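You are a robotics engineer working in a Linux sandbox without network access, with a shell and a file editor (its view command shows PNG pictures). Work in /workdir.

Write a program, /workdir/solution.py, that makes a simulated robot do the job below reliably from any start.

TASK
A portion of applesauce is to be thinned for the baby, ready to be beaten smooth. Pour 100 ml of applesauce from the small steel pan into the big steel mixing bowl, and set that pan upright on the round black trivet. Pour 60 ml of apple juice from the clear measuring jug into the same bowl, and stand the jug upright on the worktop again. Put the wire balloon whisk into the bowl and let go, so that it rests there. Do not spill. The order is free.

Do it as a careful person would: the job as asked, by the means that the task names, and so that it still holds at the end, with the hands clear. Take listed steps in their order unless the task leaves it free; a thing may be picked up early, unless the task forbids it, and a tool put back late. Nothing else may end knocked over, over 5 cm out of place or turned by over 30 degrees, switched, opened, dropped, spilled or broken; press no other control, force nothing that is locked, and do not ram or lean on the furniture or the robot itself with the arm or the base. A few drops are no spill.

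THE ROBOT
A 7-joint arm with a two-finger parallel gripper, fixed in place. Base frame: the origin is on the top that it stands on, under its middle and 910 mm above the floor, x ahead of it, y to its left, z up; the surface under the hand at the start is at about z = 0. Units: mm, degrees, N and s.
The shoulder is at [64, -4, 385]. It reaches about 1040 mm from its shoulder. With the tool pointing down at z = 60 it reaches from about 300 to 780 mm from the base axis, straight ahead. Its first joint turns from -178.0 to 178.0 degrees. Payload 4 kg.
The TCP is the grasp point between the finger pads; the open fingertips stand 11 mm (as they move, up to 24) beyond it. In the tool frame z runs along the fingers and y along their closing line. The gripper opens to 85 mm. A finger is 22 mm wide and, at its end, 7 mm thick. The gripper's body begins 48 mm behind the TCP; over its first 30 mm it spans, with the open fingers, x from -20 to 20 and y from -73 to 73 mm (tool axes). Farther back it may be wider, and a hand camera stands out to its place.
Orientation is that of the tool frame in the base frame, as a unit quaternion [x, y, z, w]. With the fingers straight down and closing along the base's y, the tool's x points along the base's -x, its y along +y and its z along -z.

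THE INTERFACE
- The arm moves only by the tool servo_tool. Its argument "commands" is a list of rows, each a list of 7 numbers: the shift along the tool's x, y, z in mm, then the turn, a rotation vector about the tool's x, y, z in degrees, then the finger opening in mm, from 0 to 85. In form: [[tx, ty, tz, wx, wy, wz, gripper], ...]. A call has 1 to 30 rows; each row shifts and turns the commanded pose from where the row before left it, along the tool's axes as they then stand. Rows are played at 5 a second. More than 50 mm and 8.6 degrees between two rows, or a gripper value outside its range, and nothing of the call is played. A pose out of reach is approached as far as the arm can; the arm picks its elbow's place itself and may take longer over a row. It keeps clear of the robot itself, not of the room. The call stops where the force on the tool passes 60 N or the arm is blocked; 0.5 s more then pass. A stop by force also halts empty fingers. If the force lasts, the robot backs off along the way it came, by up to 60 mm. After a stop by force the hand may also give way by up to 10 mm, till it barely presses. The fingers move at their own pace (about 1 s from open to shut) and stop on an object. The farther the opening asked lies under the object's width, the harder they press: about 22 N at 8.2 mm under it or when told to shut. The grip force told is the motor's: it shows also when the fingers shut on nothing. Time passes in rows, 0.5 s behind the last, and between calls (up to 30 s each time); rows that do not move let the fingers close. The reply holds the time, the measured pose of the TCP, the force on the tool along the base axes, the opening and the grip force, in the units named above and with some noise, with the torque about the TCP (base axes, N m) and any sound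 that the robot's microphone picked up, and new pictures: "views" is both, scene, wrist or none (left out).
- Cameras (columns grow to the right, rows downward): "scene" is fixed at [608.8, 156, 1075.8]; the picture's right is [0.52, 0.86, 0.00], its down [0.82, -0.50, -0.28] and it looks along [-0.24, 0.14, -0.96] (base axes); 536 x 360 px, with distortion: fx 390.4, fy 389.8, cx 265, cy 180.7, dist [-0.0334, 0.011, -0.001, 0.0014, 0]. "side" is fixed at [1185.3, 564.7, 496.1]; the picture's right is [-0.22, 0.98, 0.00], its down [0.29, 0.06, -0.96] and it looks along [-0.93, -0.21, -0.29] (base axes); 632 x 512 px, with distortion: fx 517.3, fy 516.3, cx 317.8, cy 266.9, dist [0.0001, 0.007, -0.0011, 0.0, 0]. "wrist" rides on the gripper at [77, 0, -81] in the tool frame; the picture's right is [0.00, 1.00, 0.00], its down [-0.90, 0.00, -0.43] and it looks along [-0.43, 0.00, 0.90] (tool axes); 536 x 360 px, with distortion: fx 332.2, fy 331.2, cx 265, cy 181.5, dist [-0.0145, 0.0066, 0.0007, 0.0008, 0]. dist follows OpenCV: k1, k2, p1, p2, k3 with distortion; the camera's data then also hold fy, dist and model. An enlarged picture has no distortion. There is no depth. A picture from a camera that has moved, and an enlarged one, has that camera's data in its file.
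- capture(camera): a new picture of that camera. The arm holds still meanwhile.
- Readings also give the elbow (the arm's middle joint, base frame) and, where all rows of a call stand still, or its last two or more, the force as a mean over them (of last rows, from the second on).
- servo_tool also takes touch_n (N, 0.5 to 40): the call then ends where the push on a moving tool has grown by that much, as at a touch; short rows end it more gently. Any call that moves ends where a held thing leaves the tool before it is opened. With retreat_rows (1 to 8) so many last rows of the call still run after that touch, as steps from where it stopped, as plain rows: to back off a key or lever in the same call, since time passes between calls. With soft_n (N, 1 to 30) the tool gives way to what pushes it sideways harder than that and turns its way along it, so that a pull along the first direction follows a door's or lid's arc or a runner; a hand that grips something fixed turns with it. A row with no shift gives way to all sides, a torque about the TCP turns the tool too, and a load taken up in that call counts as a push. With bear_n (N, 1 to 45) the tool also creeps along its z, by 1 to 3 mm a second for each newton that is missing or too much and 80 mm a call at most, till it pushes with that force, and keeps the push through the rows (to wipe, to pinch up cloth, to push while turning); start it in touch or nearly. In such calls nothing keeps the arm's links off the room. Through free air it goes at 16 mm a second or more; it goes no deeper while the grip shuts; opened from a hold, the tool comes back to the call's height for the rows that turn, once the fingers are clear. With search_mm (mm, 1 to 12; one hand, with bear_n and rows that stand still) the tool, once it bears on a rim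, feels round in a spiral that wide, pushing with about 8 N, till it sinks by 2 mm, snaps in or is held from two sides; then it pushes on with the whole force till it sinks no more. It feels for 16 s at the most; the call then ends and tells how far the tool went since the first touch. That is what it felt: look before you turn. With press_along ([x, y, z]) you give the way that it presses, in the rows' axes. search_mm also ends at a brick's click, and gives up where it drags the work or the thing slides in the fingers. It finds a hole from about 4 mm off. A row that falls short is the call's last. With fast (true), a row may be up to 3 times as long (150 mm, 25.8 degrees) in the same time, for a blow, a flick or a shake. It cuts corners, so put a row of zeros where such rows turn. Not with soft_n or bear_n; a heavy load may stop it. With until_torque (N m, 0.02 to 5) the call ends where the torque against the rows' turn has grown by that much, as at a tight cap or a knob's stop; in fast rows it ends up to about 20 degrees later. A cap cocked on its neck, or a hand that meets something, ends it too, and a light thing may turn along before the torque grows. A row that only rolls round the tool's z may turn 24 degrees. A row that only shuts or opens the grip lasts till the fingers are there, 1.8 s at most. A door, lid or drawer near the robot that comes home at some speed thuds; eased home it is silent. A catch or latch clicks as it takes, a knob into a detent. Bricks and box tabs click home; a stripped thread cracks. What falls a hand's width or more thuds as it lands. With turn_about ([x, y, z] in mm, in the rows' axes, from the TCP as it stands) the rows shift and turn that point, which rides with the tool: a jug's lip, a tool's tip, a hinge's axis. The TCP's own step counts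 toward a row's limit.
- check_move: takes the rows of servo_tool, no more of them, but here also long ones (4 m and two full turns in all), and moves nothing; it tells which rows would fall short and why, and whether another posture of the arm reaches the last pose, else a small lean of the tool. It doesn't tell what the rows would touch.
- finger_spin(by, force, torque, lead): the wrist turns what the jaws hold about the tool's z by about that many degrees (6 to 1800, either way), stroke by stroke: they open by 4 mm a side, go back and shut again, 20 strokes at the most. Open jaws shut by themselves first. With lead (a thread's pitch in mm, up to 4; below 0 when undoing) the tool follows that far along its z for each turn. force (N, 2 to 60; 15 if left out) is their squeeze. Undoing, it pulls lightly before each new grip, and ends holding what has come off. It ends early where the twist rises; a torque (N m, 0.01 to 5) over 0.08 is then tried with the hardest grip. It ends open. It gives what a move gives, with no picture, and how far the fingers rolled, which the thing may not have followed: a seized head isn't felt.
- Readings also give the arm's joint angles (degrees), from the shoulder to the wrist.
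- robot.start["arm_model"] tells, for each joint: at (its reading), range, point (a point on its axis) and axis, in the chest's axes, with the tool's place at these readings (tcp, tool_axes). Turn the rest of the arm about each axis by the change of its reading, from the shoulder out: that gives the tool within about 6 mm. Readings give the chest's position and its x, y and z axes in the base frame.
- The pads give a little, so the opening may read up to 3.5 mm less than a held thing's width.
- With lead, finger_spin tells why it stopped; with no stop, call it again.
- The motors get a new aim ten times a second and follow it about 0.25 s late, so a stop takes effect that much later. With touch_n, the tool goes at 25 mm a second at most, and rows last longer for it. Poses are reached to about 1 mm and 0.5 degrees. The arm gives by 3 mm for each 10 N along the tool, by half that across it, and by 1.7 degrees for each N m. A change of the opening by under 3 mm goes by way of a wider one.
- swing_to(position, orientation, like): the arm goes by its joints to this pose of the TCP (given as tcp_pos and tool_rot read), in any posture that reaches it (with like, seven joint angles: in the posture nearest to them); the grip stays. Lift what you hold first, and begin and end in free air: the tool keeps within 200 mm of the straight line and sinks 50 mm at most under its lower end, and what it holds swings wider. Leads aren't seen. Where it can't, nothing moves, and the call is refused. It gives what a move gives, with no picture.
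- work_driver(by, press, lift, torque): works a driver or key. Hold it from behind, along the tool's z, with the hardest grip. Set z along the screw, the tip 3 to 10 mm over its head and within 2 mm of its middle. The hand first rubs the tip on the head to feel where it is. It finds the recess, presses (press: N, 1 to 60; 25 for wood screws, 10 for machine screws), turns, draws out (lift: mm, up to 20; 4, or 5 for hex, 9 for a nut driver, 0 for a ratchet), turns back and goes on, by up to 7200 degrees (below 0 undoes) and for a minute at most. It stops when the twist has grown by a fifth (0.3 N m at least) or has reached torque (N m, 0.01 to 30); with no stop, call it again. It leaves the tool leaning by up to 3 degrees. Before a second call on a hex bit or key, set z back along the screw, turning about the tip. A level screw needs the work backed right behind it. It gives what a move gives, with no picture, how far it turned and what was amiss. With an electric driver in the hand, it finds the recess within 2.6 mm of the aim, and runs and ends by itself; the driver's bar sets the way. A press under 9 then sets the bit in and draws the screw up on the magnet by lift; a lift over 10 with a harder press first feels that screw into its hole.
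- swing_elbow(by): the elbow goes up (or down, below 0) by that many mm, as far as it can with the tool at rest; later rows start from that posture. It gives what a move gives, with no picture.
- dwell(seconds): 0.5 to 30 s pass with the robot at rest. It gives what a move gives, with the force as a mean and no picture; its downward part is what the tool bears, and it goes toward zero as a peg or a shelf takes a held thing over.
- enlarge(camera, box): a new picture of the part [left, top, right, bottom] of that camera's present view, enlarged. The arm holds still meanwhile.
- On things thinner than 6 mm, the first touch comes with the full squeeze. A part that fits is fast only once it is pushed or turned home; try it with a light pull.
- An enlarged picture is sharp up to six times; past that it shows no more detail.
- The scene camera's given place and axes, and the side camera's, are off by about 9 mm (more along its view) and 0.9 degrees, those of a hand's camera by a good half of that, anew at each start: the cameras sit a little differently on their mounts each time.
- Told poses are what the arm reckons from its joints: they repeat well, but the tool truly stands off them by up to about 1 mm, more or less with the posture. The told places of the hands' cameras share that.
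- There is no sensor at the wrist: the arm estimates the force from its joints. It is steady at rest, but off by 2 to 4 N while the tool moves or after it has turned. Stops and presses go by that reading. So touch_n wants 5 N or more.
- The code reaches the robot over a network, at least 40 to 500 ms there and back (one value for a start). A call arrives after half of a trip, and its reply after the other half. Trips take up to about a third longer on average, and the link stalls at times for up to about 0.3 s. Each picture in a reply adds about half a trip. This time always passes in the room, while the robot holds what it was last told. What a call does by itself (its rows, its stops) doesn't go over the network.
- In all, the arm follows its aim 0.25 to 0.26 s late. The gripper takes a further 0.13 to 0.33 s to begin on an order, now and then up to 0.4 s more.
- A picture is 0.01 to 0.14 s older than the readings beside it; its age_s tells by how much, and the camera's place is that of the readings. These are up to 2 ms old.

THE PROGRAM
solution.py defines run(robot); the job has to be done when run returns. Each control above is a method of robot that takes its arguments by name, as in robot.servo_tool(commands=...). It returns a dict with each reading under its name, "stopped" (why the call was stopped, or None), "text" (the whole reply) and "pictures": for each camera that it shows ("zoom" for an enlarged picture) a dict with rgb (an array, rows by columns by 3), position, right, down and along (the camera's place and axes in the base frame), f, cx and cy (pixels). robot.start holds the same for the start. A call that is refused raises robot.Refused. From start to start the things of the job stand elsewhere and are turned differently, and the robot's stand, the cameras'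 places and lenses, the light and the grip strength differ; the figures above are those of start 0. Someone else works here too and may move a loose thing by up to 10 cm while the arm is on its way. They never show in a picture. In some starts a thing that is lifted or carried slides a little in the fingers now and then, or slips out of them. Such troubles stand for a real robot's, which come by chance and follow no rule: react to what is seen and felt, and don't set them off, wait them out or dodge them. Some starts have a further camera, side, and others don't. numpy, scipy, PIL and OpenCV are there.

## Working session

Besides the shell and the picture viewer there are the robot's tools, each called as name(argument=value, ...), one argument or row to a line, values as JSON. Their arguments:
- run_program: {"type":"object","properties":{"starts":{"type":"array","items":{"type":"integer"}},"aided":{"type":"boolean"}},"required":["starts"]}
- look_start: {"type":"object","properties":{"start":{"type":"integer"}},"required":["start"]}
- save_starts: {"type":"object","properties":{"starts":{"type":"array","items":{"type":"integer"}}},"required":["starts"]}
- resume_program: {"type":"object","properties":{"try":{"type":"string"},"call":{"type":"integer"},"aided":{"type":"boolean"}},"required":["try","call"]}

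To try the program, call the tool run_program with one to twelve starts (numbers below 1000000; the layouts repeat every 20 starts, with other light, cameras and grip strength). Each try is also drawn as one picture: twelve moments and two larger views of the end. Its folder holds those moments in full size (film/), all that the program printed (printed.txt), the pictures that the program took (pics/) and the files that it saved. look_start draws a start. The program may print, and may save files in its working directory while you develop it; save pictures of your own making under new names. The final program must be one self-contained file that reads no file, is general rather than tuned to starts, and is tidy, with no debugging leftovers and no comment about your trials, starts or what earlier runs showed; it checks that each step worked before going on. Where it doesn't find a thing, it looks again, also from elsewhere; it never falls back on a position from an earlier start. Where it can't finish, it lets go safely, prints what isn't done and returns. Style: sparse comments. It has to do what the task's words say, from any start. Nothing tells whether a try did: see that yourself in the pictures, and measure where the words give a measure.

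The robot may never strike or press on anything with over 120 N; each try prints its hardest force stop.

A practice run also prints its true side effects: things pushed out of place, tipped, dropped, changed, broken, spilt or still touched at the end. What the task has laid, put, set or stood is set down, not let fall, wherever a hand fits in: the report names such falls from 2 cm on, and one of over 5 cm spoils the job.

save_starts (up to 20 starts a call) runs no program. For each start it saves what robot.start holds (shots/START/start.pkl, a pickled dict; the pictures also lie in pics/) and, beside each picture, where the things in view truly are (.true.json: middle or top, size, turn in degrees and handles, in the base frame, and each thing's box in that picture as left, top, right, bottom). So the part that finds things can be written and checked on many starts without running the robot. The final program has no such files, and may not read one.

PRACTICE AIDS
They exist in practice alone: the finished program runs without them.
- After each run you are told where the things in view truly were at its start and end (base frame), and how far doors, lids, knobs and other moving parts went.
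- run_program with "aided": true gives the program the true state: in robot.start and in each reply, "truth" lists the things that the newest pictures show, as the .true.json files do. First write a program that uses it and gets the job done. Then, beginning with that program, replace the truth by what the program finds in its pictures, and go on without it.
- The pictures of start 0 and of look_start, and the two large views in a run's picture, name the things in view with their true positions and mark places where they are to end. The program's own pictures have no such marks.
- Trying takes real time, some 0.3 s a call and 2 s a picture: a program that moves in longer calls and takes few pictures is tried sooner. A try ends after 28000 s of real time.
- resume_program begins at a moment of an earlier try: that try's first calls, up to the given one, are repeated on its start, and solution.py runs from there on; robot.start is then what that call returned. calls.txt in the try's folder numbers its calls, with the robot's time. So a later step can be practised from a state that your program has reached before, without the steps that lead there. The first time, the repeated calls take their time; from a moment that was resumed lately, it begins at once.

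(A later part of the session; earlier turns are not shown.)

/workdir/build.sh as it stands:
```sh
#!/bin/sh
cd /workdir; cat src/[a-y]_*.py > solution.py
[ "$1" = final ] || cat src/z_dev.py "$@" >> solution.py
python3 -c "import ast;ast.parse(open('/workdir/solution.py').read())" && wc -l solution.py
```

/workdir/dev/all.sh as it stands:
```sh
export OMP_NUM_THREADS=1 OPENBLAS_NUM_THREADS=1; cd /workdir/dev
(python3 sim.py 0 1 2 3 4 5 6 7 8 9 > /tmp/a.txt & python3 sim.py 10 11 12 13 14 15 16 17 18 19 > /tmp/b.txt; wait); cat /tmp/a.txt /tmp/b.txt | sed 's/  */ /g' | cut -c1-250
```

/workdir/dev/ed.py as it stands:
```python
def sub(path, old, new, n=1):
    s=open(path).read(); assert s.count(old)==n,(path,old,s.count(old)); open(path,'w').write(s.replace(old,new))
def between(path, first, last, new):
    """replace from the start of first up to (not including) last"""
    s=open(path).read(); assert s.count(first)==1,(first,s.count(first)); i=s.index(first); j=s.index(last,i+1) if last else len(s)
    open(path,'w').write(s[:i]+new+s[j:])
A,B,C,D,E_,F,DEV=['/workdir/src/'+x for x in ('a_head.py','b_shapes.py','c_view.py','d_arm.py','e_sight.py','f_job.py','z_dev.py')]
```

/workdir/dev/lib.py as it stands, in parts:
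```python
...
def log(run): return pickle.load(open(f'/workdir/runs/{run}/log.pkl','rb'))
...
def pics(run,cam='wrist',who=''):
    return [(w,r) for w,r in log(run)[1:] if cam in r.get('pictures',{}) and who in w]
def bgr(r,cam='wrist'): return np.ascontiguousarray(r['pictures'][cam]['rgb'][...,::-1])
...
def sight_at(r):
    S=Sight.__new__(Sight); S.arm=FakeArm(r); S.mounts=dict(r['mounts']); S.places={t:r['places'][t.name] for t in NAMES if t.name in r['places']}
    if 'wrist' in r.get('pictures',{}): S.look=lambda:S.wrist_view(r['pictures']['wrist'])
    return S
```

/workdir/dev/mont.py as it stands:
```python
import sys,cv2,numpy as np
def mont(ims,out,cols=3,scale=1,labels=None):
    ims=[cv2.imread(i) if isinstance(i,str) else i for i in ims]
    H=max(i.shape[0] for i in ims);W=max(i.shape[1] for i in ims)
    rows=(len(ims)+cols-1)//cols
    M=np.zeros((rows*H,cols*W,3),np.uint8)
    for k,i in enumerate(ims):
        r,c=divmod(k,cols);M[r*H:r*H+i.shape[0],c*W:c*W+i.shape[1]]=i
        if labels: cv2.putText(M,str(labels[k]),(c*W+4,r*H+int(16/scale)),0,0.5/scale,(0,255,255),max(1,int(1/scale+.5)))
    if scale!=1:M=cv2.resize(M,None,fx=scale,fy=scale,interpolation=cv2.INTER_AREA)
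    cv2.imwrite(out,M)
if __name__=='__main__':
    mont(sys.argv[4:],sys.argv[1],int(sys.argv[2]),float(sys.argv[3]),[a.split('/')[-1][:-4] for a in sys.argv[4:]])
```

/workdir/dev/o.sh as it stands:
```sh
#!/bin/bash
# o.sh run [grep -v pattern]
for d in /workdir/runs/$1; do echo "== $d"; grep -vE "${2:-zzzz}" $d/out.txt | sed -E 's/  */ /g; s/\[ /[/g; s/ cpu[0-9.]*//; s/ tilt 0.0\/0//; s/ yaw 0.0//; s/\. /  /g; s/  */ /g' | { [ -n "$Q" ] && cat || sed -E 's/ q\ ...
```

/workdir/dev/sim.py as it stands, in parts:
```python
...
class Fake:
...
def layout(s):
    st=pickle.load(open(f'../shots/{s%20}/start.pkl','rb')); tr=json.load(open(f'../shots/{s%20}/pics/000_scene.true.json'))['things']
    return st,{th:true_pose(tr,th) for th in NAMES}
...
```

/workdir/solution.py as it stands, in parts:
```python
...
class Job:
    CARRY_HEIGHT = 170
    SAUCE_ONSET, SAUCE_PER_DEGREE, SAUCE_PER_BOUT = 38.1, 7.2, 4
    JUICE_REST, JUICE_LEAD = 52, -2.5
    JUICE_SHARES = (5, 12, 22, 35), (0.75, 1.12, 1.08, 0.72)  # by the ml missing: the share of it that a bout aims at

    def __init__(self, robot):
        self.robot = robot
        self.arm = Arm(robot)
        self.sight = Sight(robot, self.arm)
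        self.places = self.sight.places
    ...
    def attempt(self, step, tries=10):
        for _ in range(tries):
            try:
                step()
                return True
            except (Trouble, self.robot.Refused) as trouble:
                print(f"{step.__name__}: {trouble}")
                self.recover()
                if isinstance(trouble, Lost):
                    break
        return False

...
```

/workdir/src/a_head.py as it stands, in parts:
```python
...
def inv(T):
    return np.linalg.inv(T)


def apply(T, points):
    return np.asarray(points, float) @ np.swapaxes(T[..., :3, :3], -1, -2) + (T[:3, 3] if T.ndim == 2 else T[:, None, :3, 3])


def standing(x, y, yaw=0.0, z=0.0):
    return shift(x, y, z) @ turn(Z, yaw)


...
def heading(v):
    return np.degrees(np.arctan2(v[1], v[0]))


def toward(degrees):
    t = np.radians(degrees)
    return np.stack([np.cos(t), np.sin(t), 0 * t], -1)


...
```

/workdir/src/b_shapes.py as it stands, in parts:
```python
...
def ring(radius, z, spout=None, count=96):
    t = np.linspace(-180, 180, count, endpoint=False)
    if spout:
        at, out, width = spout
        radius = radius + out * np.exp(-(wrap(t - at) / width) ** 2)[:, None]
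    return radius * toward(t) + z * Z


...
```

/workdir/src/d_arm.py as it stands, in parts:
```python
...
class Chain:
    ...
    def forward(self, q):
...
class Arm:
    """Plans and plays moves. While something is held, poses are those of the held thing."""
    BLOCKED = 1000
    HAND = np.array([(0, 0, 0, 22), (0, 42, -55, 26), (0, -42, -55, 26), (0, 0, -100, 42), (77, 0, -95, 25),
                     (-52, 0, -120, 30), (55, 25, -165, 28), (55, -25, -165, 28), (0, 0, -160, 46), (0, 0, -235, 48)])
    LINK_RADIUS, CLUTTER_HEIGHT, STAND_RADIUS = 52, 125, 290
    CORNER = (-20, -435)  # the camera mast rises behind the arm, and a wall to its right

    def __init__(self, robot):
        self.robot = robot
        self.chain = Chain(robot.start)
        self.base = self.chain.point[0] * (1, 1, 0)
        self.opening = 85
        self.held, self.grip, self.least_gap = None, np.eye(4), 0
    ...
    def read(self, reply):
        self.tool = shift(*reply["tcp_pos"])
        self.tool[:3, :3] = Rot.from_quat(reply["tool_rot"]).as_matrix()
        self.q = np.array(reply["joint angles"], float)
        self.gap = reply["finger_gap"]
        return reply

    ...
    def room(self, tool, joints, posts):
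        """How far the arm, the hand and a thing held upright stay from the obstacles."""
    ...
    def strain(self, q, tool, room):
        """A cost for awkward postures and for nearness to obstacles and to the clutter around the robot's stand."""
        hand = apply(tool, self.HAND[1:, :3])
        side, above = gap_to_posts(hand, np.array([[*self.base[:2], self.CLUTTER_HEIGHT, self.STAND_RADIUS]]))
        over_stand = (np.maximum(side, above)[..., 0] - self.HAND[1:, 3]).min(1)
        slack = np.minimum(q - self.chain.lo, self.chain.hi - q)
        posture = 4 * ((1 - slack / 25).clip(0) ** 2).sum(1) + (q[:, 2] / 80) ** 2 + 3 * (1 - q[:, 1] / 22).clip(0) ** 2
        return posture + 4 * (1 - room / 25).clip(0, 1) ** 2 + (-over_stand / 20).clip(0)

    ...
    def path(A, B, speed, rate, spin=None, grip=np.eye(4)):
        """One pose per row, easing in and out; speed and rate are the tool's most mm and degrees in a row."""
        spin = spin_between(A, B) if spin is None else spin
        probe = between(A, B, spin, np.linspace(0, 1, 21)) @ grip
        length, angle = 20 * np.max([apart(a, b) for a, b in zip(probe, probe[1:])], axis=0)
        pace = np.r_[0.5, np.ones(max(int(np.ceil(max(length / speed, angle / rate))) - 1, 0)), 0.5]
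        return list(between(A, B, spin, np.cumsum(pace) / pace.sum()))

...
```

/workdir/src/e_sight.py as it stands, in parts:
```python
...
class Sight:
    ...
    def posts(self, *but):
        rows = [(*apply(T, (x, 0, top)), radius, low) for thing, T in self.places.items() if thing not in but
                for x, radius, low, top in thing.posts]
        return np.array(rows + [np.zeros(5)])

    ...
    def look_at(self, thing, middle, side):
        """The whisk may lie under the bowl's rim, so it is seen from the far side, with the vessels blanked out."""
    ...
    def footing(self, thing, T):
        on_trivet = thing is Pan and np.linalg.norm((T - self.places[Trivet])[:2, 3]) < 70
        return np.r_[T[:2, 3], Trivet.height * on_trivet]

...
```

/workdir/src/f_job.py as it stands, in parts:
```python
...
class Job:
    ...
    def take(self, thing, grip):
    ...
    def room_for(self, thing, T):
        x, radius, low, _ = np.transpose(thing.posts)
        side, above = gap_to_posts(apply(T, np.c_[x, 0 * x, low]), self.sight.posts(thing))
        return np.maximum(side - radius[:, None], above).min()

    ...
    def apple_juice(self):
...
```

```bash
cd /workdir; Q=1 sh dev/o.sh '026_start213' ' lid moved' | sed -n '1,60p'; sh dev/o.sh '026_start315' ' lid moved' | tail -16
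```

```text
== /workdir/runs/026_start213
 #2 t24 find trivet err [-2.8 1.7 0 ] q[61 56 -9 36 -17 94 112]
 #8 t40 find mixing bowl err [1.2 1 0 ] q[31 24 -9 79 -20 86 122]
 #12 t54 find jug err [0.6 1.1 -0 ] yaw 0.1 q[50 60 -9 34 -16 70 64]
 #21 t82 find whisk err [1.9 -5.8 0 ] q[33 46 -6 66 -8 60 24]
 #23 t91 find mixing bowl err [1.2 0.8 0 ] q[30 25 -10 78 -19 86 120]
 #25 t98 find pan err [1.2 0.7 0 ] yaw 0.6 q[-59 9 -11 124 -39 70 155]
 #26 t98 calibrate_scene [2.6 -6 -2 ] q[-59 9 -11 124 -39 70 155]
 #29 t123 recheck pan err [-0.7 -0.2 0 ] yaw 0.7 q[4 31 2 121 -2 28 -137]
 #31 t127 recheck pan err [-1 -0.4 0 ] yaw 0.3 q[4 36 1 123 -3 21 -135]
 #33 t132 take pan pitch 90 err [-1 -0.4 0 ] yaw 0.3 gap 24.4 F 23.7 q[4 45 1 124 -4 12 -135]
 #37 t142 let_go q[-11 24 -13 105 6 53 -110]
 #40 t150 find pan err [-0.6 0.3 0 ] yaw 0.7 q[62 11 8 120 42 67 -151]
 #43 t170 recheck pan err [-0.6 0.6 0 ] yaw 0.2 q[-53 53 -22 110 -33 41 141]
 #45 t174 recheck pan err [-0.5 0.8 0 ] yaw 0.2 q[-51 57 -24 111 -35 35 142]
 !! #46 t178 milk pan moved [477 26 49.] -106.0 -> [478 31 49.] -106.0 tilt 2
 #47 t180 take pan pitch 48 err [-2.5 -4.2 0 ] yaw 0.2 tilt 0.0/2 gap 24.7 F 23.8 q[-47 63 -25 111 -40 28 146]
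 #49 t183 fit_held [] err [-0.7 1.2 -1.2] yaw 0.1 tilt 2.9/3 gap 24.7 q[-47 59 -25 112 -40 30 143]
 #51 t192 bring_to_bowl -30 q[16 59 -29 61 -11 81 118]
 #52 t193 fit_held [] err [-2.8 0.9 -3.1] yaw -0.5 tilt 3.3/0 gap 24.7 q[16 60 -28 61 -11 81 118]
 #54 t195 watch mixing bowl 0.0 err [1.2 0.8 0 ] q[16 60 -28 61 -11 81 118]
 #56 t200 fit_held [] err [0.1 1.1 -2.7] yaw 0.6 tilt 29.8/30 gap 24.7 q[-3 56 -43 92 -16 43 147]
 #62 t216 watch mixing bowl 0.0 err [1.2 0.8 0 ] q[24 69 -38 43 -2 86 106]
 #64 t218 sauce_in_bowl 101.62153203547804 q[24 69 -38 43 -2 86 106]
applesauce in the bowl: 102 ml (measured)
 #65 t220 fit_held [] err [-2 0.2 -4.1] yaw 0.1 tilt 2.6/1 gap 24.7 q[24 69 -38 43 -2 86 106]
 #68 t228 plesauce>arrive>check_hold>held_pan>look: stopped in row 1: the arm was blocked (arm near the robot's body); the commanded pose is now the measured one ['stops so far: 1'] F[-0.1, 
applesauce: a move was stopped: stopped in row 1: the arm was blocked (arm near the robot's body); the commanded pose is now the measured one
 !! #74 t254 milk pan moved [476 25 53.] -106.0 -> [476 24 49.] -106.0 tilt 0
 #76 t259 let_go q[-72 37 -61 103 -143 -62 -109]
 #79 t276 find mixing bowl err [1.2 0.8 0 ] q[31 25 -10 77 -20 86 120]
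 #81 t277 sauce_in_bowl 102.17397446508254 q[31 25 -10 77 -20 86 120]
applesauce in the bowl: 102 ml (measured)
 #83 t284 find pan err [0.2 0 0 ] yaw 1.0 q[-56 12 -11 120 -41 67 151]
 #86 t294 recheck pan err [-0.4 0.7 0 ] yaw 0.6 q[-52 53 -22 109 -33 42 140]
 #88 t298 recheck pan err [-0.7 0.7 0 ] yaw 0.5 q[-51 57 -24 110 -35 36 142]
 !! #89 t302 milk pan moved [476 24 49.] -106.0 -> [477 28 49.] -105.0 tilt 2
 #90 t304 take pan pitch 48 err [-2.7 -4.3 -0 ] yaw 0.5 tilt 0.0/2 gap 24.7 F 24.6 q[-48 63 -25 112 -40 27 145]
 #92 t307 fit_held [] err [-0.8 1.9 -0.6] yaw 0.5 tilt 1.8/2 gap 24.7 q[-48 59 -26 112 -39 30 143]
 #96 t320 fit_held [] err [-3.8 0.4 -5.2] yaw 0.7 tilt 6.9/0 gap 24.7 q[43 70 -28 35 -12 88 105]
 #98 t322 watch trivet 0.0 err [1 1 0.] q[43 70 -28 35 -12 88 105]
 #100 t325 fit_held [] err [-0.2 -1.1 -0.7] yaw 0.1 tilt 6.9/7 gap 24.7 q[45 74 -25 42 -8 75 108]
 #104 t336 let_go q[40 47 -15 62 11 72 106]
 #107 t342 find pan err [0.8 0.2 0 ] yaw 0.9 q[44 31 -13 78 -24 67 129]
 #109 t347 watch trivet 0.0 err [1 1 0.] q[44 31 -13 78 -24 67 129]
 #111 t351 find mixing bowl err [1.2 0.8 0 ] q[32 25 -8 77 -20 87 121]
 #115 t364 find jug err [0.8 1.3 0 ] yaw 0.2 q[50 61 -9 33 -16 70 64]
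 #118 t371 recheck jug err [0.3 0.9 0 ] yaw 0.1 q[52 56 -6 56 -6 54 39]
 #120 t375 recheck jug err [0.1 1.1 0 ] yaw 0.2 q[52 59 -7 56 -7 51 40]
 #122 t381 take jug pitch 72 err [0.1 1.1 -0 ] yaw 0.2 gap 21.3 F 23.8 q[54 65 -6 52 -6 48 39]
 #124 t384 fit_held [0.2] err [-0.3 0.5 -1.1] yaw 0.1 tilt 0.2/0 gap 21.3 q[54 63 -6 51 -6 52 38]
 #126 t392 bring_to_bowl -30 q[14 40 -26 76 0 74 114]
 #127 t393 fit_held [1.2] err [-0.1 0.7 -0.3] yaw -0.2 tilt 0.9/1 gap 21.3 q[14 40 -26 76 0 74 114]
 #129 t394 watch mixing bowl 0.0 err [1.2 0.8 0 ] q[14 40 -26 76 0 74 114]
 #131 t400 fit_held [-2.8] err [-1 0.6 -2.6] yaw 0.1 tilt 34.7/37 gap 21.3 q[41 28 -14 90 28 64 84]
 #134 t408 fit_held [-0.4] err [0.6 0.3 0.3] yaw -0.2 tilt 54.5/54 gap 21.3 q[60 30 -6 96 44 65 62]
 #134 t408 measure_juice before 151.1 left 151.1 lead -2.50 q[60 30 -6 96 44 65 62]
 #139 t424 fit_held [0.7] err [0.8 -0.3 -0.7] yaw 0.4 tilt 51.7/52 gap 21.3 q[57 30 -8 95 42 65 64]
 #139 t424 measure_juice before 151.1 left 112.1 lead -2.50 q[57 30 -8 95 42 65 64]
apple juice in the bowl: 39 ml
 #133 t384 recheck whisk err [-3.9 -5.9 -0 ] yaw -2.0
 #135 t387 recheck whisk err [-1.9 -6 -0 ] yaw -2.0
 #137 t392 take whisk pitch 78 err [-0.9 -6 -0 ] yaw 1.0 gap 20.0 F 39.3
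whisk: the whisk slipped out of the fingers
 #144 t405 find mixing bowl err [-0.1 -0.4 0 ]
 #144 t405 whisk_rests False
 #146 t415 find whisk err [-4.9 -6 0 ] yaw -1.0
 #149 t430 recheck whisk err [-2.9 -6.1 0 ] yaw -1.0
 #151 t433 recheck whisk err [-0.9 -6.3 0 ] yaw -1.0
 #153 t438 take whisk pitch 78 err [-1.9 -6.3 -0 ] gap 20.0 F 40.1
 #158 t448 watch mixing bowl 0.0 err [-0.1 -0.4 0 ]
 !! #161 t455 whisk moved [255 391 106.] 0.0 -> [256 392 98.] -1.0 tilt 39
 #163 t459 let_go
 #166 t466 find mixing bowl err [-0.4 -0.1 0 ]
 #166 t466 whisk_rests True
end 166 466.4
```

```bash
cd /workdir/dev; cat > t50.py <<'E'
from lib import *
L=log('026_start213')
for w,r in L[65:78]:
    print(r['n'],w[-50:],r.get('tcp_pos'),r.get('joint angles'),r.get('elbow'),r.get('stopped'), len(r['args'].get('commands',[])))
L=log('026_start200')
st=L[0][1]
class R: start=st
A=Arm(R)
for w,r in L[143:147]:
    print(r['n'],w[-50:],r.get('tcp_pos'),r.get('joint angles'),r['ft_force'],r.get('stopped'))
    S=sight_at(r); A.read(r)
    print({k:v[:2,3] for k,v in r['places'].items()})
    print(A.room(A.tool[None],A.chain.forward(A.q[None])[2],S.posts(Jug)))
    rim=apply(inv(A.tool)@S.places[Bowl],ring(130,124)); k=np.argsort(np.linalg.norm(rim,axis=1))[:6]; print(rim[k])
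cv2.imwrite('/tmp/m7.png',np.hstack([bgr(L[143][1]),bgr(L[147][1])]))
E
python3 t50.py
```

```text
65 applesauce>pour_sauce>check_hold>held_pan>look [442.3, 485.6, 230.6] [24.0, 68.7, -38.1, 43.1, -2.1, 86.3, 106.3] [420.1, 153.0, 541.0] None 1
66 applesauce>move [442.2, 485.7, 235.1] [24.1, 68.5, -38.2, 42.9, -2.2, 86.7, 106.0] [419.0, 153.0, 543.0] None 2
67 plesauce>arrive>bring_to_trivet>carry>carry>travel [162.3, 540.6, 237.0] [96.7, 29.6, 14.2, 118.9, -68.6, -6.1, 47.7] [41.1, 208.9, 749.8] None 16
68 applesauce>arrive>check_hold>held_pan>look [162.9, 539.5, 235.1] [95.5, 29.7, 12.5, 119.2, -67.3, -7.5, 46.7] [45.1, 208.9, 749.9] stopped in row 1: the arm was blocked (arm near the robot's body); the commanded pose is now the measured one 1
69 recover>put_back>move [162.2, 540.3, 242.9] [76.7, 29.5, -12.9, 117.8, -83.6, -18.9, 67.3] [113.0, 199.0, 751.9] None 2
70 recover>put_back>carry>carry>travel [316.5, 267.8, 244.1] [50.0, 44.8, -7.0, 82.9, -167.2, -88.4, 8.0] [254.7, 223.0, 684.0] None 30
71 recover>put_back>carry>carry>travel [470.0, -8.1, 242.5] [-69.5, 57.3, -73.3, 110.5, -154.7, -44.1, -113.5] [174.1, -331.9, 616.9] None 30
72 recover>put_back>carry>carry>travel [470.7, -8.7, 122.5] [-63.5, 67.1, -58.4, 113.2, -146.4, -29.9, -110.5] [225.1, -349.2, 553.9] None 6
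73 recover>put_back>set_down>move [470.2, -9.4, 69.6] [-62.5, 73.4, -53.2, 112.1, -143.5, -24.8, -107.1] [239.1, -359.9, 510.0] None 15
74 recover>put_back>set_down>let_go>fingers [470.1, -9.2, 69.4] [-62.5, 73.6, -53.3, 111.9, -143.6, -25.2, -107.0] [239.1, -360.1, 508.0] None 3
75 recover>put_back>set_down>let_go>withdraw [459.0, -47.2, 200.6] [-72.3, 60.3, -67.4, 110.8, -154.1, -42.3, -105.7] [161.0, -348.0, 599.1] None 9
76 recover>put_back>set_down>let_go>withdraw>move [409.0, -223.6, 269.8] [-72.0, 37.4, -61.2, 103.2, -143.1, -62.2, -108.8] [128.9, -241.8, 722.1] None 6
77 applesauce>find>home_in>look_at>aim>swing [330.9, 359.7, 422.4] [30.6, 24.9, -10.2, 77.4, -19.5, 86.5, 120.4] [214.0, 84.9, 767.1] None 0
143 apple_juice>take_jug>take>recheck>look [443.5, 473.3, 177.4] [36.7, 50.6, -10.3, 75.7, -12.3, 49.8, 82.4] [0.1, 0.3, 1.8] None
{'mixing bowl': array([316.02, 382.83]), 'trivet': array([131.45, 611.23]), 'pan': array([132.19, 610.15]), 'jug': array([399.79, 555.04]), 'whisk': array([510.8 , 415.09])}
[36.64]
[[-23.32 -25.87  48.45]
 [-15.31 -27.06  51.05]
 [-31.39 -25.24  45.82]
 [ -7.39 -28.79  53.62]
 [-39.48 -25.17  43.19]
 [  0.41 -31.06  56.15]]
144 apple_juice>take_jug>take>move [435.0, 489.4, 127.5] [38.1, 55.7, -10.9, 75.6, -12.3, 44.7, 82.3] [0.9, 1.7, 2.5] None
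{'mixing bowl': array([316.02, 382.83]), 'trivet': array([131.45, 611.23]), 'pan': array([132.19, 610.15]), 'jug': array([400.23, 555.05]), 'whisk': array([510.8 , 415.09])}
[7.84]
[[ -9.26 -28.5    0.58]
 [ -1.48 -30.77   3.16]
 [-17.17 -26.77  -2.04]
 [  6.15 -33.57   5.68]
 [-25.17 -25.6   -4.69]
 [ 13.58 -36.89   8.14]]
145 apple_juice>take_jug>take>fingers [435.4, 488.0, 128.0] [37.8, 55.9, -11.0, 75.1, -12.3, 45.5, 82.3] [1.2, -0.4, 3.6] None
{'mixing bowl': array([316.02, 382.83]), 'trivet': array([131.45, 611.23]), 'pan': array([132.19, 610.15]), 'jug': array([400.23, 555.05]), 'whisk': array([510.8 , 415.09])}
[7.25]
[[ -8.19 -28.16   1.76]
 [ -0.42 -30.43   4.36]
 [-16.09 -26.42  -0.88]
 [  7.19 -33.24   6.92]
 [-24.08 -25.23  -3.55]
 [ 14.61 -36.57   9.42]]
146 apple_juice>take_jug>lift>move [434.8, 487.9, 154.8] [38.3, 53.2, -10.7, 74.8, -11.7, 48.0, 80.8] [0.2, 0.5, -4.0] None
{'mixing bowl': array([316.02, 382.83]), 'trivet': array([131.45, 611.23]), 'pan': array([132.19, 610.15]), 'jug': array([400.23, 555.05]), 'whisk': array([510.8 , 415.09])}
[19.29]
[[-16.48 -27.47  27.2 ]
 [ -8.67 -29.73  29.73]
 [-24.4  -25.75  24.64]
 [ -1.03 -32.52  32.2 ]
 [-32.42 -24.58  22.05]
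 [  6.43 -35.83  34.62]]
```

View /tmp/m7.png

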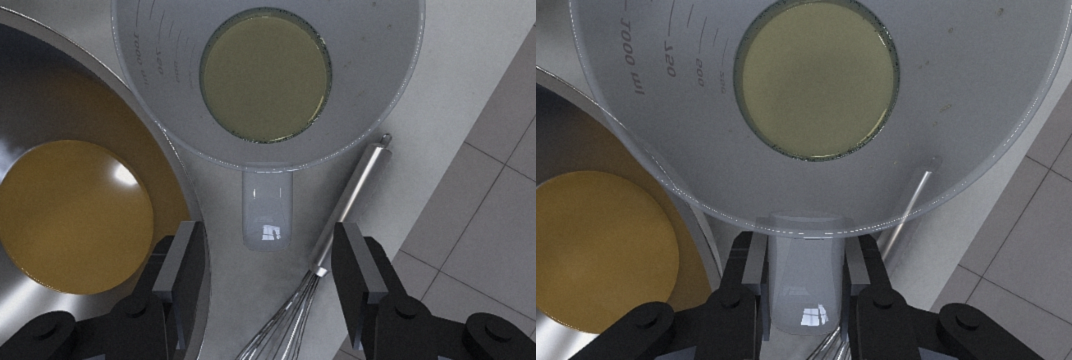

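```bash
cd /workdir/dev; cat > t51.py <<'E'
from lib import *
import os
for d in sorted(glob.glob('../runs/02[1356]_start*')):
    run=os.path.basename(d)
    L=log(run)
    for w,r in L[1:]:
        if 'bring_to_trivet' in w and r.get('tcp_pos') and r['tcp_pos'][0]<330 : last=r; break
    else: continue
    E=np.array([r['elbow'] for w,r in L[1:] if 'elbow' in r])
    print(run,np.array(L[0][1]['arm_model']['point'][0]).round()[:2],np.round(last['tcp_pos']),np.round(last['joint angles']),np.round(last['elbow']),'min x',E[E[:,0].argmin()].round(), [r['n'] for w,r in L[1:] if 'body' in (r.get('stopped') or '')])
E
python3 t51.py | sed 's/  */ /g; s/\.//g'
```

```text
021_start120 [60 0] [112 501 233] [ 49 39 -52 132 -53 -40 57] [237 194 714] min x [ 43 318 660] []
021_start121 [60 0] [111 501 236] [ 57 32 -39 129 -56 -26 56] [184 179 745] min x [143 261 704] []
021_start124 [60 0] [110 502 240] [ 56 32 -41 129 -56 -28 56] [188 178 744] min x [ 91 170 768] []
021_start126 [60 0] [110 500 239] [ 52 34 -46 130 -58 -32 59] [208 179 736] min x [101 -69 798] []
021_start127 [60 0] [112 500 244] [ 47 38 -55 131 -56 -39 59] [240 182 719] min x [ 77 285 694] []
021_start131 [60 0] [112 499 240] [ 59 30 -36 128 -61 -22 60] [173 172 752] min x [ 86 172 768] []
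021_start133 [60 0] [160 540 237] [ 87 30 -0 119 -79 -15 60] [ 76 207 751] min x [ 76 207 751] []
021_start136 [60 0] [112 550 241] [ 75 30 -15 120 -60 -12 57] [118 198 751] min x [ 41 155 776] []
023_start1002 [60 0] [111 500 241] [ 50 36 -50 131 -55 -35 58] [220 181 729] min x [ 70 181 765] []
023_start1003 [60 0] [110 500 237] [ 56 32 -41 129 -59 -27 60] [187 179 744] min x [ 71 291 688] []
023_start1004 [60 0] [111 501 237] [ 58 31 -38 129 -56 -26 56] [181 179 746] min x [106 -71 797] []
023_start1005 [60 0] [111 502 236] [ 49 38 -53 130 -58 -37 61] [235 187 719] min x [ 68 331 644] []
023_start1010 [60 0] [111 497 239] [ 51 34 -47 129 -62 -30 64] [209 175 737] min x [ 59 314 665] []
023_start1011 [60 0] [110 500 240] [ 48 39 -55 131 -56 -40 60] [240 188 715] min x [149 142 771] []
025_start200 [60 0] [110 502 230] [ 45 50 -62 137 -45 -58 55] [292 220 658] min x [ 39 319 658] []
025_start205 [60 0] [110 502 237] [ 49 38 -54 130 -58 -39 62] [235 189 717] min x [ 68 331 645] []
025_start207 [60 0] [110 504 235] [ 49 39 -52 131 -54 -38 58] [235 191 717] min x [ 61 310 669] []
025_start208 [60 0] [111 552 248] [ 51 42 -53 125 -55 -41 62] [239 210 703] min x [ 40 327 649] []
025_start212 [60 0] [110 548 251] [ 46 47 -61 127 -51 -49 62] [276 214 676] min x [ 70 413 463] []
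025_start214 [60 0] [111 502 240] [ 62 29 -31 127 -59 -20 58] [158 173 756] min x [108 274 701] []
025_start219 [60 0] [112 553 241] [ 58 36 -41 122 -58 -30 61] [198 205 725] min x [ 90 210 748] []
026_start200 [60 0] [104 503 241] [ 54 36 -50 130 -60 -40 56] [211 195 726] min x [ 37 319 659] []
026_start213 [60 0] [162 541 237] [ 97 30 14 119 -69 -6 48] [ 41 209 750] min x [ 41 209 750] [68]
026_start301 [60 0] [104 502 239] [ 56 35 -46 129 -61 -36 56] [197 191 734] min x [ 87 287 691] []
026_start306 [60 0] [104 504 239] [ 61 32 -39 128 -62 -31 55] [172 188 744] min x [ 85 172 768] []
026_start309 [60 0] [104 501 242] [ 64 29 -34 128 -66 -26 59] [155 179 753] min x [ 87 172 768] []
026_start310 [60 0] [104 502 239] [ 55 34 -47 128 -66 -35 61] [199 189 734] min x [ 30 320 657] []
026_start311 [60 0] [104 503 239] [ 53 39 -53 130 -61 -44 58] [221 202 717] min x [ 88 171 768] []
026_start313 [60 0] [154 543 237] [ 74 33 -22 119 -77 -30 57] [128 215 740] min x [ 89 171 768] []
026_start315 [60 0] [111 501 241] [ 48 39 -54 132 -53 -42 57] [241 190 714] min x [ 87 284 694] []
026_start316 [60 0] [103 552 240] [ 82 30 -12 119 -68 -16 59] [ 96 205 751] min x [ 81 61 801] []
026_start317 [60 0] [104 503 236] [ 60 32 -40 128 -62 -32 55] [176 190 742] min x [ 35 320 657] []
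026_start318 [60 0] [104 503 237] [ 57 35 -46 129 -63 -36 58] [193 194 734] min x [ 60 312 667] []
```

```bash
cd /workdir/dev; cat t38.py; ls; cat > t52.py <<'E'
from lib import *
P=pics('026_start200','zoom','held_jug')
L=log('026_start200')
ims=[]
for w,r in P:
    im=bgr(r,'zoom').copy(); ims.append(cv2.resize(im,(330,int(330*im.shape[0]/im.shape[1])))[:300]); print(im.shape)
h=max(i.shape[0] for i in ims)
top=np.hstack([np.pad(i,((0,h-i.shape[0]),(0,0),(0,0))) for i in ims])
bot=np.hstack([cv2.resize(bgr(L[r['n']-1][1]),(330,222)) for w,r in P])
cv2.imwrite('/tmp/m7.png',np.vstack([top,bot]))
E
python3 t52.py
```

```text
from sim import *
def try_whisk(st,W):
    r=Fake(st,W); j=Job(r); S=j.sight; S.places.update(W); S.find=lambda th:S.look_at(th,apply(S.places[th],th.middle),0); S.scene_calibrated=True
    class V: hide=lambda *a:None
    S.look=V
    S.recheck=lambda th:S.places[th]; S.watch=lambda th:0.; j.whisk_rests=lambda:S.places[Whisk][2,3]>50
    notes=[]; take=j.take
    def take2(th,g): r.want=np.mean(g.gaps); take(th,g); notes.append(f'x{g.tool[0,3]:.0f} dir{g.tool[:3,2]}')
    j.take=take2
    try: j.whisk()
    except Trouble as e: return f'FAIL {e} {notes}'
    return notes
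if __name__=='__main__':
  import re
  ends={}
  for l in open('/tmp/all.txt'):
      m=re.findall(r'put\[(\d+) (\d+)\]@(-?\d+)',l)[-1]; ends[int(l.split()[0])]=list(map(float,m))
  rng=np.random.default_rng(int(sys.argv[1]))
  for k in range(25):
    s=rng.integers(20); st,W=layout(s); b=W[Bowl][:3,3]
    W[Pan]=standing(*W[Trivet][:2,3],-100,18)
    W[Jug]=standing(*ends[s])
    while True:
        T=shift(*rng.uniform(50,100)*toward(rng.uniform(0,360)))@W[Whisk]@turn(Z,rng.uniform(-8,8))
        if b[0]+120<T[0,3]<490 and np.linalg.norm(apply(T,[(x,0,0) for x in (-140,-100,-60)])[:,None]-apply(W[Jug],[(0,0,0),(50,0,0)]),axis=2).min()>70: break
    W[Whisk]=T; t=time.time()
    print((T[:2,3]-b[:2]).round(),s,ends[s],try_whisk(st,W),round(time.time()-t))
all.sh
base.py
e1.py
e2.py
e40.py
e41.py
e42.py
ed.py
g1.py
g2.py
g3.py
kin.py
lib.py
lib0.py
look.py
mont.py
mount4.npy
mounts.pkl
o.sh
off.py
p1.py
show.py
sim.py
slides.py
t1.py
t10.py
t11.py
t12.py
t13.py
t14.py
t15.py
t16.py
t17.py
t18.py
t19.py
t2.py
t20.py
t21.py
t22.py
t23.py
t24.py
t25.py
t26.py
t27.py
t28.py
t29.py
t3.py
t30.py
t31.py
t32.py
t33.py
t34.py
t35.py
t36.py
t37.py
t38.py
t39.py
t4.py
t40.py
t41.py
t42.py
t43.py
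t44.py
t45.py
t46.py
t47.py
t48.py
t49.py
t5.py
t50.py
t51.py
t6.py
t7.py
t8.py
t9.py
tr.py
view.py
x_cal.py
x_cal2.py
x_cal3.py
x_under.py
(357, 536, 3)
(357, 536, 3)
(357, 536, 3)
(357, 536, 3)
(357, 536, 3)
```

View /tmp/m7.png

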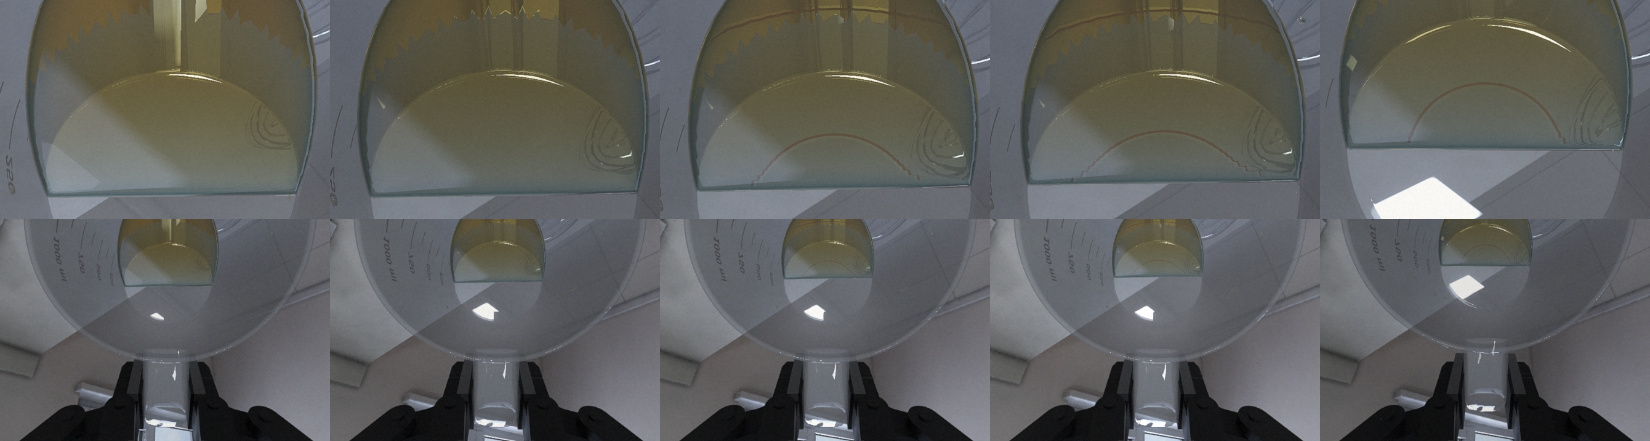

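```bash
cd /workdir/dev; cat > t53.py <<'E'
from sim import *
def try_jug(st,W,W0):
    r=Fake(st,W); j=Job(r); S=j.sight; S.places.update(W); S.scene_calibrated=True
    j.worktop+=[T[:2,3] for T in W0.values()]
    def find(th): S.look_at(th,apply(S.places[th],th.middle),0); S.places[th]=standing(*S.places[th][:2,3],heading(S.places[th][:,0]),S.footing(th,S.places[th])[2])
    S.find=find
    class V: hide=lambda *a:None
    S.look=V
    S.recheck=lambda th:S.places[th]; S.watch=lambda th:0.; S.held_jug=lambda v,measure=False:v; j.juice_left=150
    notes=[]; take=j.take
    def take2(th,g):
        r.want=np.mean(g.gaps); take(th,g)
        h=g.opening/2
        F=apply(j.arm.tool,[(x,s*y,z) for x in (-11,0,11) for s in (1,-1) for y,z in [(h,22),(h+7,22),(h+7,10),(h+8,0),(h+10,-10),(h+14,-20),(h+25,-30),(h+30,-45)]])
        rim=apply(S.places[Bowl],ring(129.6,123,count=300)); d=np.linalg.norm(F[:,None]-rim,axis=2).min()
        notes.append(f'J{np.degrees(np.arcsin(-g.tool[2,2])):.0f}({d:.0f})')
    j.take=take2
    o=io.StringIO()
    with contextlib.redirect_stdout(o):
        try: j.apple_juice()
        except Trouble as e: return f'FAIL {e} {notes}'
    return notes,S.places[Jug][:2,3].round()
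if __name__=='__main__':
  rng=np.random.default_rng(int(sys.argv[1]))
  for k in range(int(sys.argv[2])):
    s=rng.integers(20); st,W=layout(s); b=W[Bowl][:3,3]
    W[Pan]=standing(*W[Trivet][:2,3],-104,18); W0=dict(W)
    while True:
        c=W[Jug][:3,3] if k%2 else b+(35,255,0)
        T=standing(*(c+rng.uniform(40,100)*toward(rng.uniform(0,360)))[:2],rng.uniform(-180,180) if k%2 else rng.uniform(-170,-40))
        j=Job(Fake(st,W)); j.places.update(W)
        if j.room_for(Jug,T)>-2 and T[0,3]<520 and (k%2 or j.room_for(Jug,T)<15): break
    W[Jug]=T; t=time.time()
    if len(sys.argv)>3 and k!=int(sys.argv[3]): continue
    print(k,(T[:2,3]-b[:2]).round(),round(heading(T[:,0])),s,try_jug(st,W,W0),round(time.time()-t))
E
export OMP_NUM_THREADS=1 OPENBLAS_NUM_THREADS=1
(python3 t53.py 1 24 > /tmp/a.txt & python3 t53.py 2 24 > /tmp/b.txt; wait); cat /tmp/a.txt /tmp/b.txt | sed 's/  */ /g'
```

```text
0 [ -4. 282.] -144 9 (['J72(69)'], array([336., 653.])) 1
1 [ 60. 258.] -79 10 (['J72(40)'], array([340., 649.])) 1
2 [131. 231.] -76 9 (['J72(45)'], array([341., 642.])) 1
3 [143. 421.] -122 9 (['J72(210)'], array([333., 681.])) 1
4 [ 7. 221.] -59 6 (['J72(4)'], array([337., 631.])) 1
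5 [ 74. 399.] 122 19 (['J55(248)', 'J72(117)'], array([334., 740.])) 3
6 [ 52. 206.] -145 11 (['J72(2)'], array([342., 646.])) 2
7 [ 87. 279.] 130 10 (['J70(72)', 'J72(45)'], array([337., 659.])) 4
8 [ 79. 171.] -55 16 (['J72(2)'], array([339., 691.])) 1
9 [ 98. 369.] 97 17 (['J55(233)', 'J72(62)'], array([338., 659.])) 3
10 [ 4. 221.] -121 17 (['J72(2)'], array([344., 641.])) 1
11 [ 52. 234.] -25 4 (['J70(29)', 'J72(33)'], array([342., 644.])) 3
12 [-42. 277.] -94 17 (['J72(56)'], array([338., 637.])) 1
13 [ 82. 200.] -49 17 (['J72(31)'], array([342., 640.])) 1
14 [-10. 258.] -142 5 (['J72(49)'], array([341., 638.])) 1
15 [131. 331.] 103 8 (['J55(201)', 'J72(45)'], array([341., 691.])) 2
16 [ -5. 287.] -140 19 (['J72(70)'], array([335., 707.])) 1
17 [100. 339.] 171 5 (['J70(130)', 'J72(36)'], array([340., 649.])) 3
18 [-23. 308.] -120 0 (['J72(79)'], array([338., 659.])) 1
19 [143. 304.] -2 12 (['J42(100)', 'J72(33)'], array([343., 694.])) 3
20 [ 84. 197.] -75 11 (['J72(2)'], array([344., 647.])) 1
21 [ 61. 398.] 102 19 (['J55(247)', 'J72(116)'], array([331., 738.])) 3
22 [-14. 252.] -151 15 (['J72(56)'], array([346., 642.])) 1
23 [156. 363.] -132 5 (['J72(160)'], array([336., 663.])) 2
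0 [-36. 292.] -88 16 (['J72(74)'], array([344., 692.])) 1
1 [141. 323.] 4 5 (['J70(202)', 'J72(38)'], array([341., 643.])) 2
2 [ 49. 299.] -55 13 (['J72(78)'], array([419., 679.])) 2
3 [143. 224.] 52 17 (['J70(136)', 'J72(30)'], array([343., 634.])) 4
4 [ 87. 213.] -90 9 (['J72(9)'], array([347., 644.])) 2
5 [ 89. 334.] 69 8 (['J42(198)', 'J72(85)'], array([339., 705.])) 3
6 [ -5. 224.] -155 12 (['J72(39)'], array([345., 694.])) 2
7 [184. 250.] -144 6 (['J72(81)'], array([344., 640.])) 2
8 [-13. 235.] -70 5 (['J72(13)'], array([337., 635.])) 2
9 [172. 389.] -16 9 (['J42(196)', 'J72(38)'], array([343., 640.])) 2
10 [-25. 276.] -65 2 (['J72(50)'], array([335., 656.])) 1
11 [177. 319.] 38 13 (['J42(209)', 'J72(95)'], array([418., 679.])) 3
12 [ 67. 226.] -97 0 (['J72(16)'], array([347., 647.])) 1
13 [108. 401.] 18 19 (['J55(236)', 'J72(77)'], array([328., 742.])) 2
14 [ 63. 193.] -155 11 (['J72(3)'], array([343., 643.])) 1
15 [120. 341.] 71 5 (['J70(214)', 'J72(85)'], array([340., 651.])) 4
16 [ 98. 204.] -139 12 (['J72(5)'], array([348., 694.])) 1
17 [ 65. 346.] 25 1 (['J70(192)', 'J72(58)'], array([335., 676.])) 3
18 [ 1. 208.] -46 0 (['J72(1)'], array([341., 638.])) 1
19 [ 30. 318.] 64 19 (['J42(159)', 'J72(59)'], array([340., 719.])) 3
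20 [ 23. 200.] -139 1 (['J72(3)'], array([343., 640.])) 1
21 [154. 305.] -165 9 (['J72(115)'], array([344., 645.])) 2
22 [-22. 260.] -54 14 (['J72(36)'], array([338., 640.])) 2
23 [ 60. 340.] -52 13 (['J72(119)'], array([410., 710.])) 2
```

```bash
cd /workdir/dev; cat > /tmp/e.py <<'E'
import sys; sys.path.insert(0,'/workdir/dev')
from ed import *
between(D,"    HAND = np.array(","    LINK_RADIUS,","""    HAND = np.array([(0, 18, 2, 24), (0, -18, 2, 24), (0, 42, -55, 26), (0, -42, -55, 26), (0, 0, -100, 42), (77, 0, -95, 25),
                     (-52, 0, -120, 30), (55, 25, -165, 28), (55, -25, -165, 28), (0, 0, -160, 46), (0, 0, -235, 48)])
""")
sub(D,"self.HAND[1:,","self.HAND[2:,",2)
E
python3 /tmp/e.py
export OMP_NUM_THREADS=1 OPENBLAS_NUM_THREADS=1
(python3 t53.py 1 24 > /tmp/a.txt & python3 t53.py 2 24 > /tmp/b.txt; wait); cat /tmp/a.txt /tmp/b.txt | sed 's/  */ /g; s/array//; s/\.//g' | awk 'NR%2==1'; grep -c FAIL /tmp/a.txt /tmp/b.txt
```

```text
0 [ -4 282] -144 9 (['J72(69)'], ([336, 653])) 1
2 [131 231] -76 9 (['J72(45)'], ([341, 642])) 1
4 [ 7 221] -59 6 (['J70(92)', 'J72(20)'], ([337, 631])) 2
6 [ 52 206] -145 11 (['J70(93)', 'J72(35)'], ([342, 646])) 2
8 [ 79 171] -55 16 (['J70(67)', 'J72(34)'], ([339, 691])) 2
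10 [ 4 221] -121 17 (['J70(108)', 'J72(30)'], ([344, 641])) 3
12 [-42 277] -94 17 (['J72(56)'], ([338, 637])) 1
14 [-10 258] -142 5 (['J72(49)'], ([341, 638])) 1
16 [ -5 287] -140 19 (['J72(70)'], ([335, 707])) 2
18 [-23 308] -120 0 (['J72(79)'], ([338, 659])) 2
20 [ 84 197] -75 11 (['J70(87)', 'J72(34)'], ([344, 647])) 2
22 [-14 252] -151 15 (['J72(56)'], ([346, 642])) 1
0 [-36 292] -88 16 (['J72(74)'], ([344, 692])) 1
2 [ 49 299] -55 13 (['J72(78)'], ([419, 679])) 1
4 [ 87 213] -90 9 (['J70(101)', 'J72(38)'], ([347, 644])) 2
6 [ -5 224] -155 12 (['J72(39)'], ([345, 694])) 1
8 [-13 235] -70 5 (['J72(13)'], ([337, 635])) 1
10 [-25 276] -65 2 (['J72(50)'], ([335, 656])) 2
12 [ 67 226] -97 0 (['J72(16)'], ([347, 647])) 2
14 [ 63 193] -155 11 (['J70(87)', 'J72(32)'], ([343, 643])) 2
16 [ 98 204] -139 12 (['J70(93)', 'J72(34)'], ([348, 694])) 3
18 [ 1 208] -46 0 (['J70(79)', 'J72(26)'], ([341, 638])) 2
20 [ 23 200] -139 1 (['J70(89)', 'J72(29)'], ([343, 640])) 2
22 [-22 260] -54 14 (['J72(36)'], ([338, 640])) 1
/tmp/a.txt:0
/tmp/b.txt:0
```

```bash
cd /workdir/dev; sh all.sh | tee /tmp/all.txt; export OMP_NUM_THREADS=1 OPENBLAS_NUM_THREADS=1
(python3 t38.py 1 > /tmp/a.txt & python3 t38.py 2 > /tmp/b.txt; wait); grep -c . /tmp/a.txt /tmp/b.txt; grep FAIL /tmp/a.txt /tmp/b.txt
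```

```text
0 325s J3max78 P90@-167 put@-107 P48@-107 pour-30 put@-104 J70@52 put[339 656]@-73 J72@-73 pour-40 put[339 657]@-108 W90@-90 put@-135 [] 8
1 290s J3max78 P90@25 put@-65 P48@-65 pour-30 put@-104 J72@-103 pour-40 put[343 645]@-132 W90@-80 put@-120 [] 6
2 294s J3max78 P48@-103 pour-30 put@-104 J70@-22 put[343 648]@-114 J72@-114 pour-30 put[343 648]@-120 W90@-90 put@-135 [] 7
3 295s J3max75 P48@-49 pour-20 put@-104 J70@4 put[342 665]@-113 J72@-113 pour-30 put[342 665]@-108 W90@-90 put@-135 [] 7
4 255s J3max78 P48@-94 pour-30 put@-104 J72@-91 pour-40 put[339 643]@-108 W90@-90 put@-135 [] 6
5 296s J3max75 P48@-35 pour-20 put@-104 J70@61 put[340 641]@-154 J72@-154 pour120 put[340 641]@168 W90@-90 put@-135 [] 8
6 294s J3max78 P48@-86 pour-30 put@-104 J70@155 put[364 636]@-116 J72@-116 pour-30 put[364 636]@-132 W90@-90 put@-135 [] 6
7 339s J3max78 P90@172 put@-68 P48@-68 pour-30 put@-104 J70@3 put[330 682]@-112 J72@-112 pour-30 put[330 683]@-108 W90@-90 put@-135 [] 7
8 373s J3max67 P90@155 put@-70 P48@-70 pour-30 put@-100 J55@-2 put[339 693]@-22 J70@-22 put[339 692]@-112 J72@-112 pour-30 put[339 693]@-108 W90@-90 put@-120 [] 9
9 329s J3max78 P90@79 put@-71 P48@-71 pour-30 put@-104 J70@-62 put[345 639]@-114 J72@-114 pour-30 put[345 639]@-120 W90@-90 put@-135 [] 7
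10 295s J3max79 P48@-10 pour-40 put@-104 J70@46 put[340 654]@-93 J72@-93 pour-40 put[340 655]@-132 W78@-78 put@-120 [] 8
11 256s J3max78 P48@-60 pour-30 put@-104 J72@-130 pour-30 put[338 658]@-96 W90@-86 put@-135 [] 6
12 295s J3max68 P48@-39 pour-30 put@-100 J42@36 put[343 696]@-72 J72@-72 pour-30 put[343 696]@-120 W90@-90 put@-120 [] 7
13 285s J3max76 P90@-136 put@-106 P48@-106 pour-30 put@-120 J72@-89 pour-40 put[414 699]@-144 W90@-90 put@-135 [] 6
14 295s J3max78 P48@-67 pour-30 put@-104 J70@76 put[338 642]@-153 J72@-153 pour120 put[338 642]@168 W90@-90 put@-135 [] 8
15 295s J3max78 P48@-101 pour-30 put@-104 J70@156 put[343 647]@-114 J72@-114 pour-30 put[343 647]@-96 W78@-90 put@-0 [] 6
16 301s J3max70 P90@-180 put@-60 P48@-60 pour-30 put@-100 J72@-111 pour-30 put[348 695]@-120 W90@-90 put@-120 [] 6
17 295s J3max78 P48@-95 pour-30 put@-104 J70@56 put[346 640]@-74 J72@-74 pour-40 put[346 640]@-120 W90@-90 put@-135 [] 8
18 293s J3max78 P48@-70 pour-30 put@-104 J70@-24 put[338 655]@-113 J72@-113 pour-30 put[338 655]@-108 W90@-90 put@-135 [] 6
19 293s J3max68 P48@-65 pour-30 put@-100 J70@164 put[338 704]@-112 J72@-112 pour-30 put[338 704]@-108 W90@-90 put@-120 [] 7
/tmp/a.txt:25
/tmp/b.txt:25
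```

```bash
cd /workdir; cat > /tmp/e.py <<'E'
import sys; sys.path.insert(0,'/workdir/dev')
from ed import *
sub(F,"= 38.1, 7.2, 4","= 37.9, 7.2, 4")
sub(F,"except (Trouble, self.robot.Refused) as trouble:","except (Trouble, self.robot.Refused, ValueError) as trouble:")
E
python3 /tmp/e.py; ./build.sh final; python3 -m pyflakes solution.py 2>&1 | head; python3 - <<'E'
import ast,re,collections
s=open('/workdir/solution.py').read(); t=ast.parse(s)
names=set()
for n in ast.walk(t):
    if isinstance(n,(ast.FunctionDef,ast.ClassDef)): names.add(n.name)
    elif isinstance(n,ast.Name) and isinstance(n.ctx,ast.Store): names.add(n.id)
    elif isinstance(n,ast.Attribute) and isinstance(n.ctx,ast.Store): names.add(n.attr)
    elif isinstance(n,ast.arg): names.add(n.arg)
c=collections.Counter(re.findall(r'\w+',s))
print([n for n in names if c[n]<2]); print(max(map(len,s.split('\n'))), sum(len(l)>130 for l in s.split('\n')))
print(re.findall(r'.*(?:truth|open\(|pickle|trial|start \d).*',s))
E
grep -n "#" solution.py | grep -v -- "----"
```

```text
1519 solution.py
python3.13: No module named pyflakes
[]
136 4
[]
97:# Each thing's frame lies under its axis, with x along the handle (for the whisk: toward the balloon).
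469:    patch *= 116 / (patch.mean((1, 2, 3), keepdims=True) + 0.005) ** 0.55  # place edges in linear light, weigh in grey levels
604:    CORNER = (-20, -435)  # the camera mast rises behind the arm, and a wall to its right
982:        for sag in (-1.6, 1.6, -0.8, 0.8) if views[1:] else ():  # from close by, glints double some edges
1026:        orange = np.maximum.accumulate(colours[::-1] @ (1, 0, -1))[::-1]  # fills in the glints
1054:    JUICE_SHARES = (5, 12, 22, 35), (0.75, 1.12, 1.08, 0.72)  # by the ml missing: the share of it that a bout aims at
```

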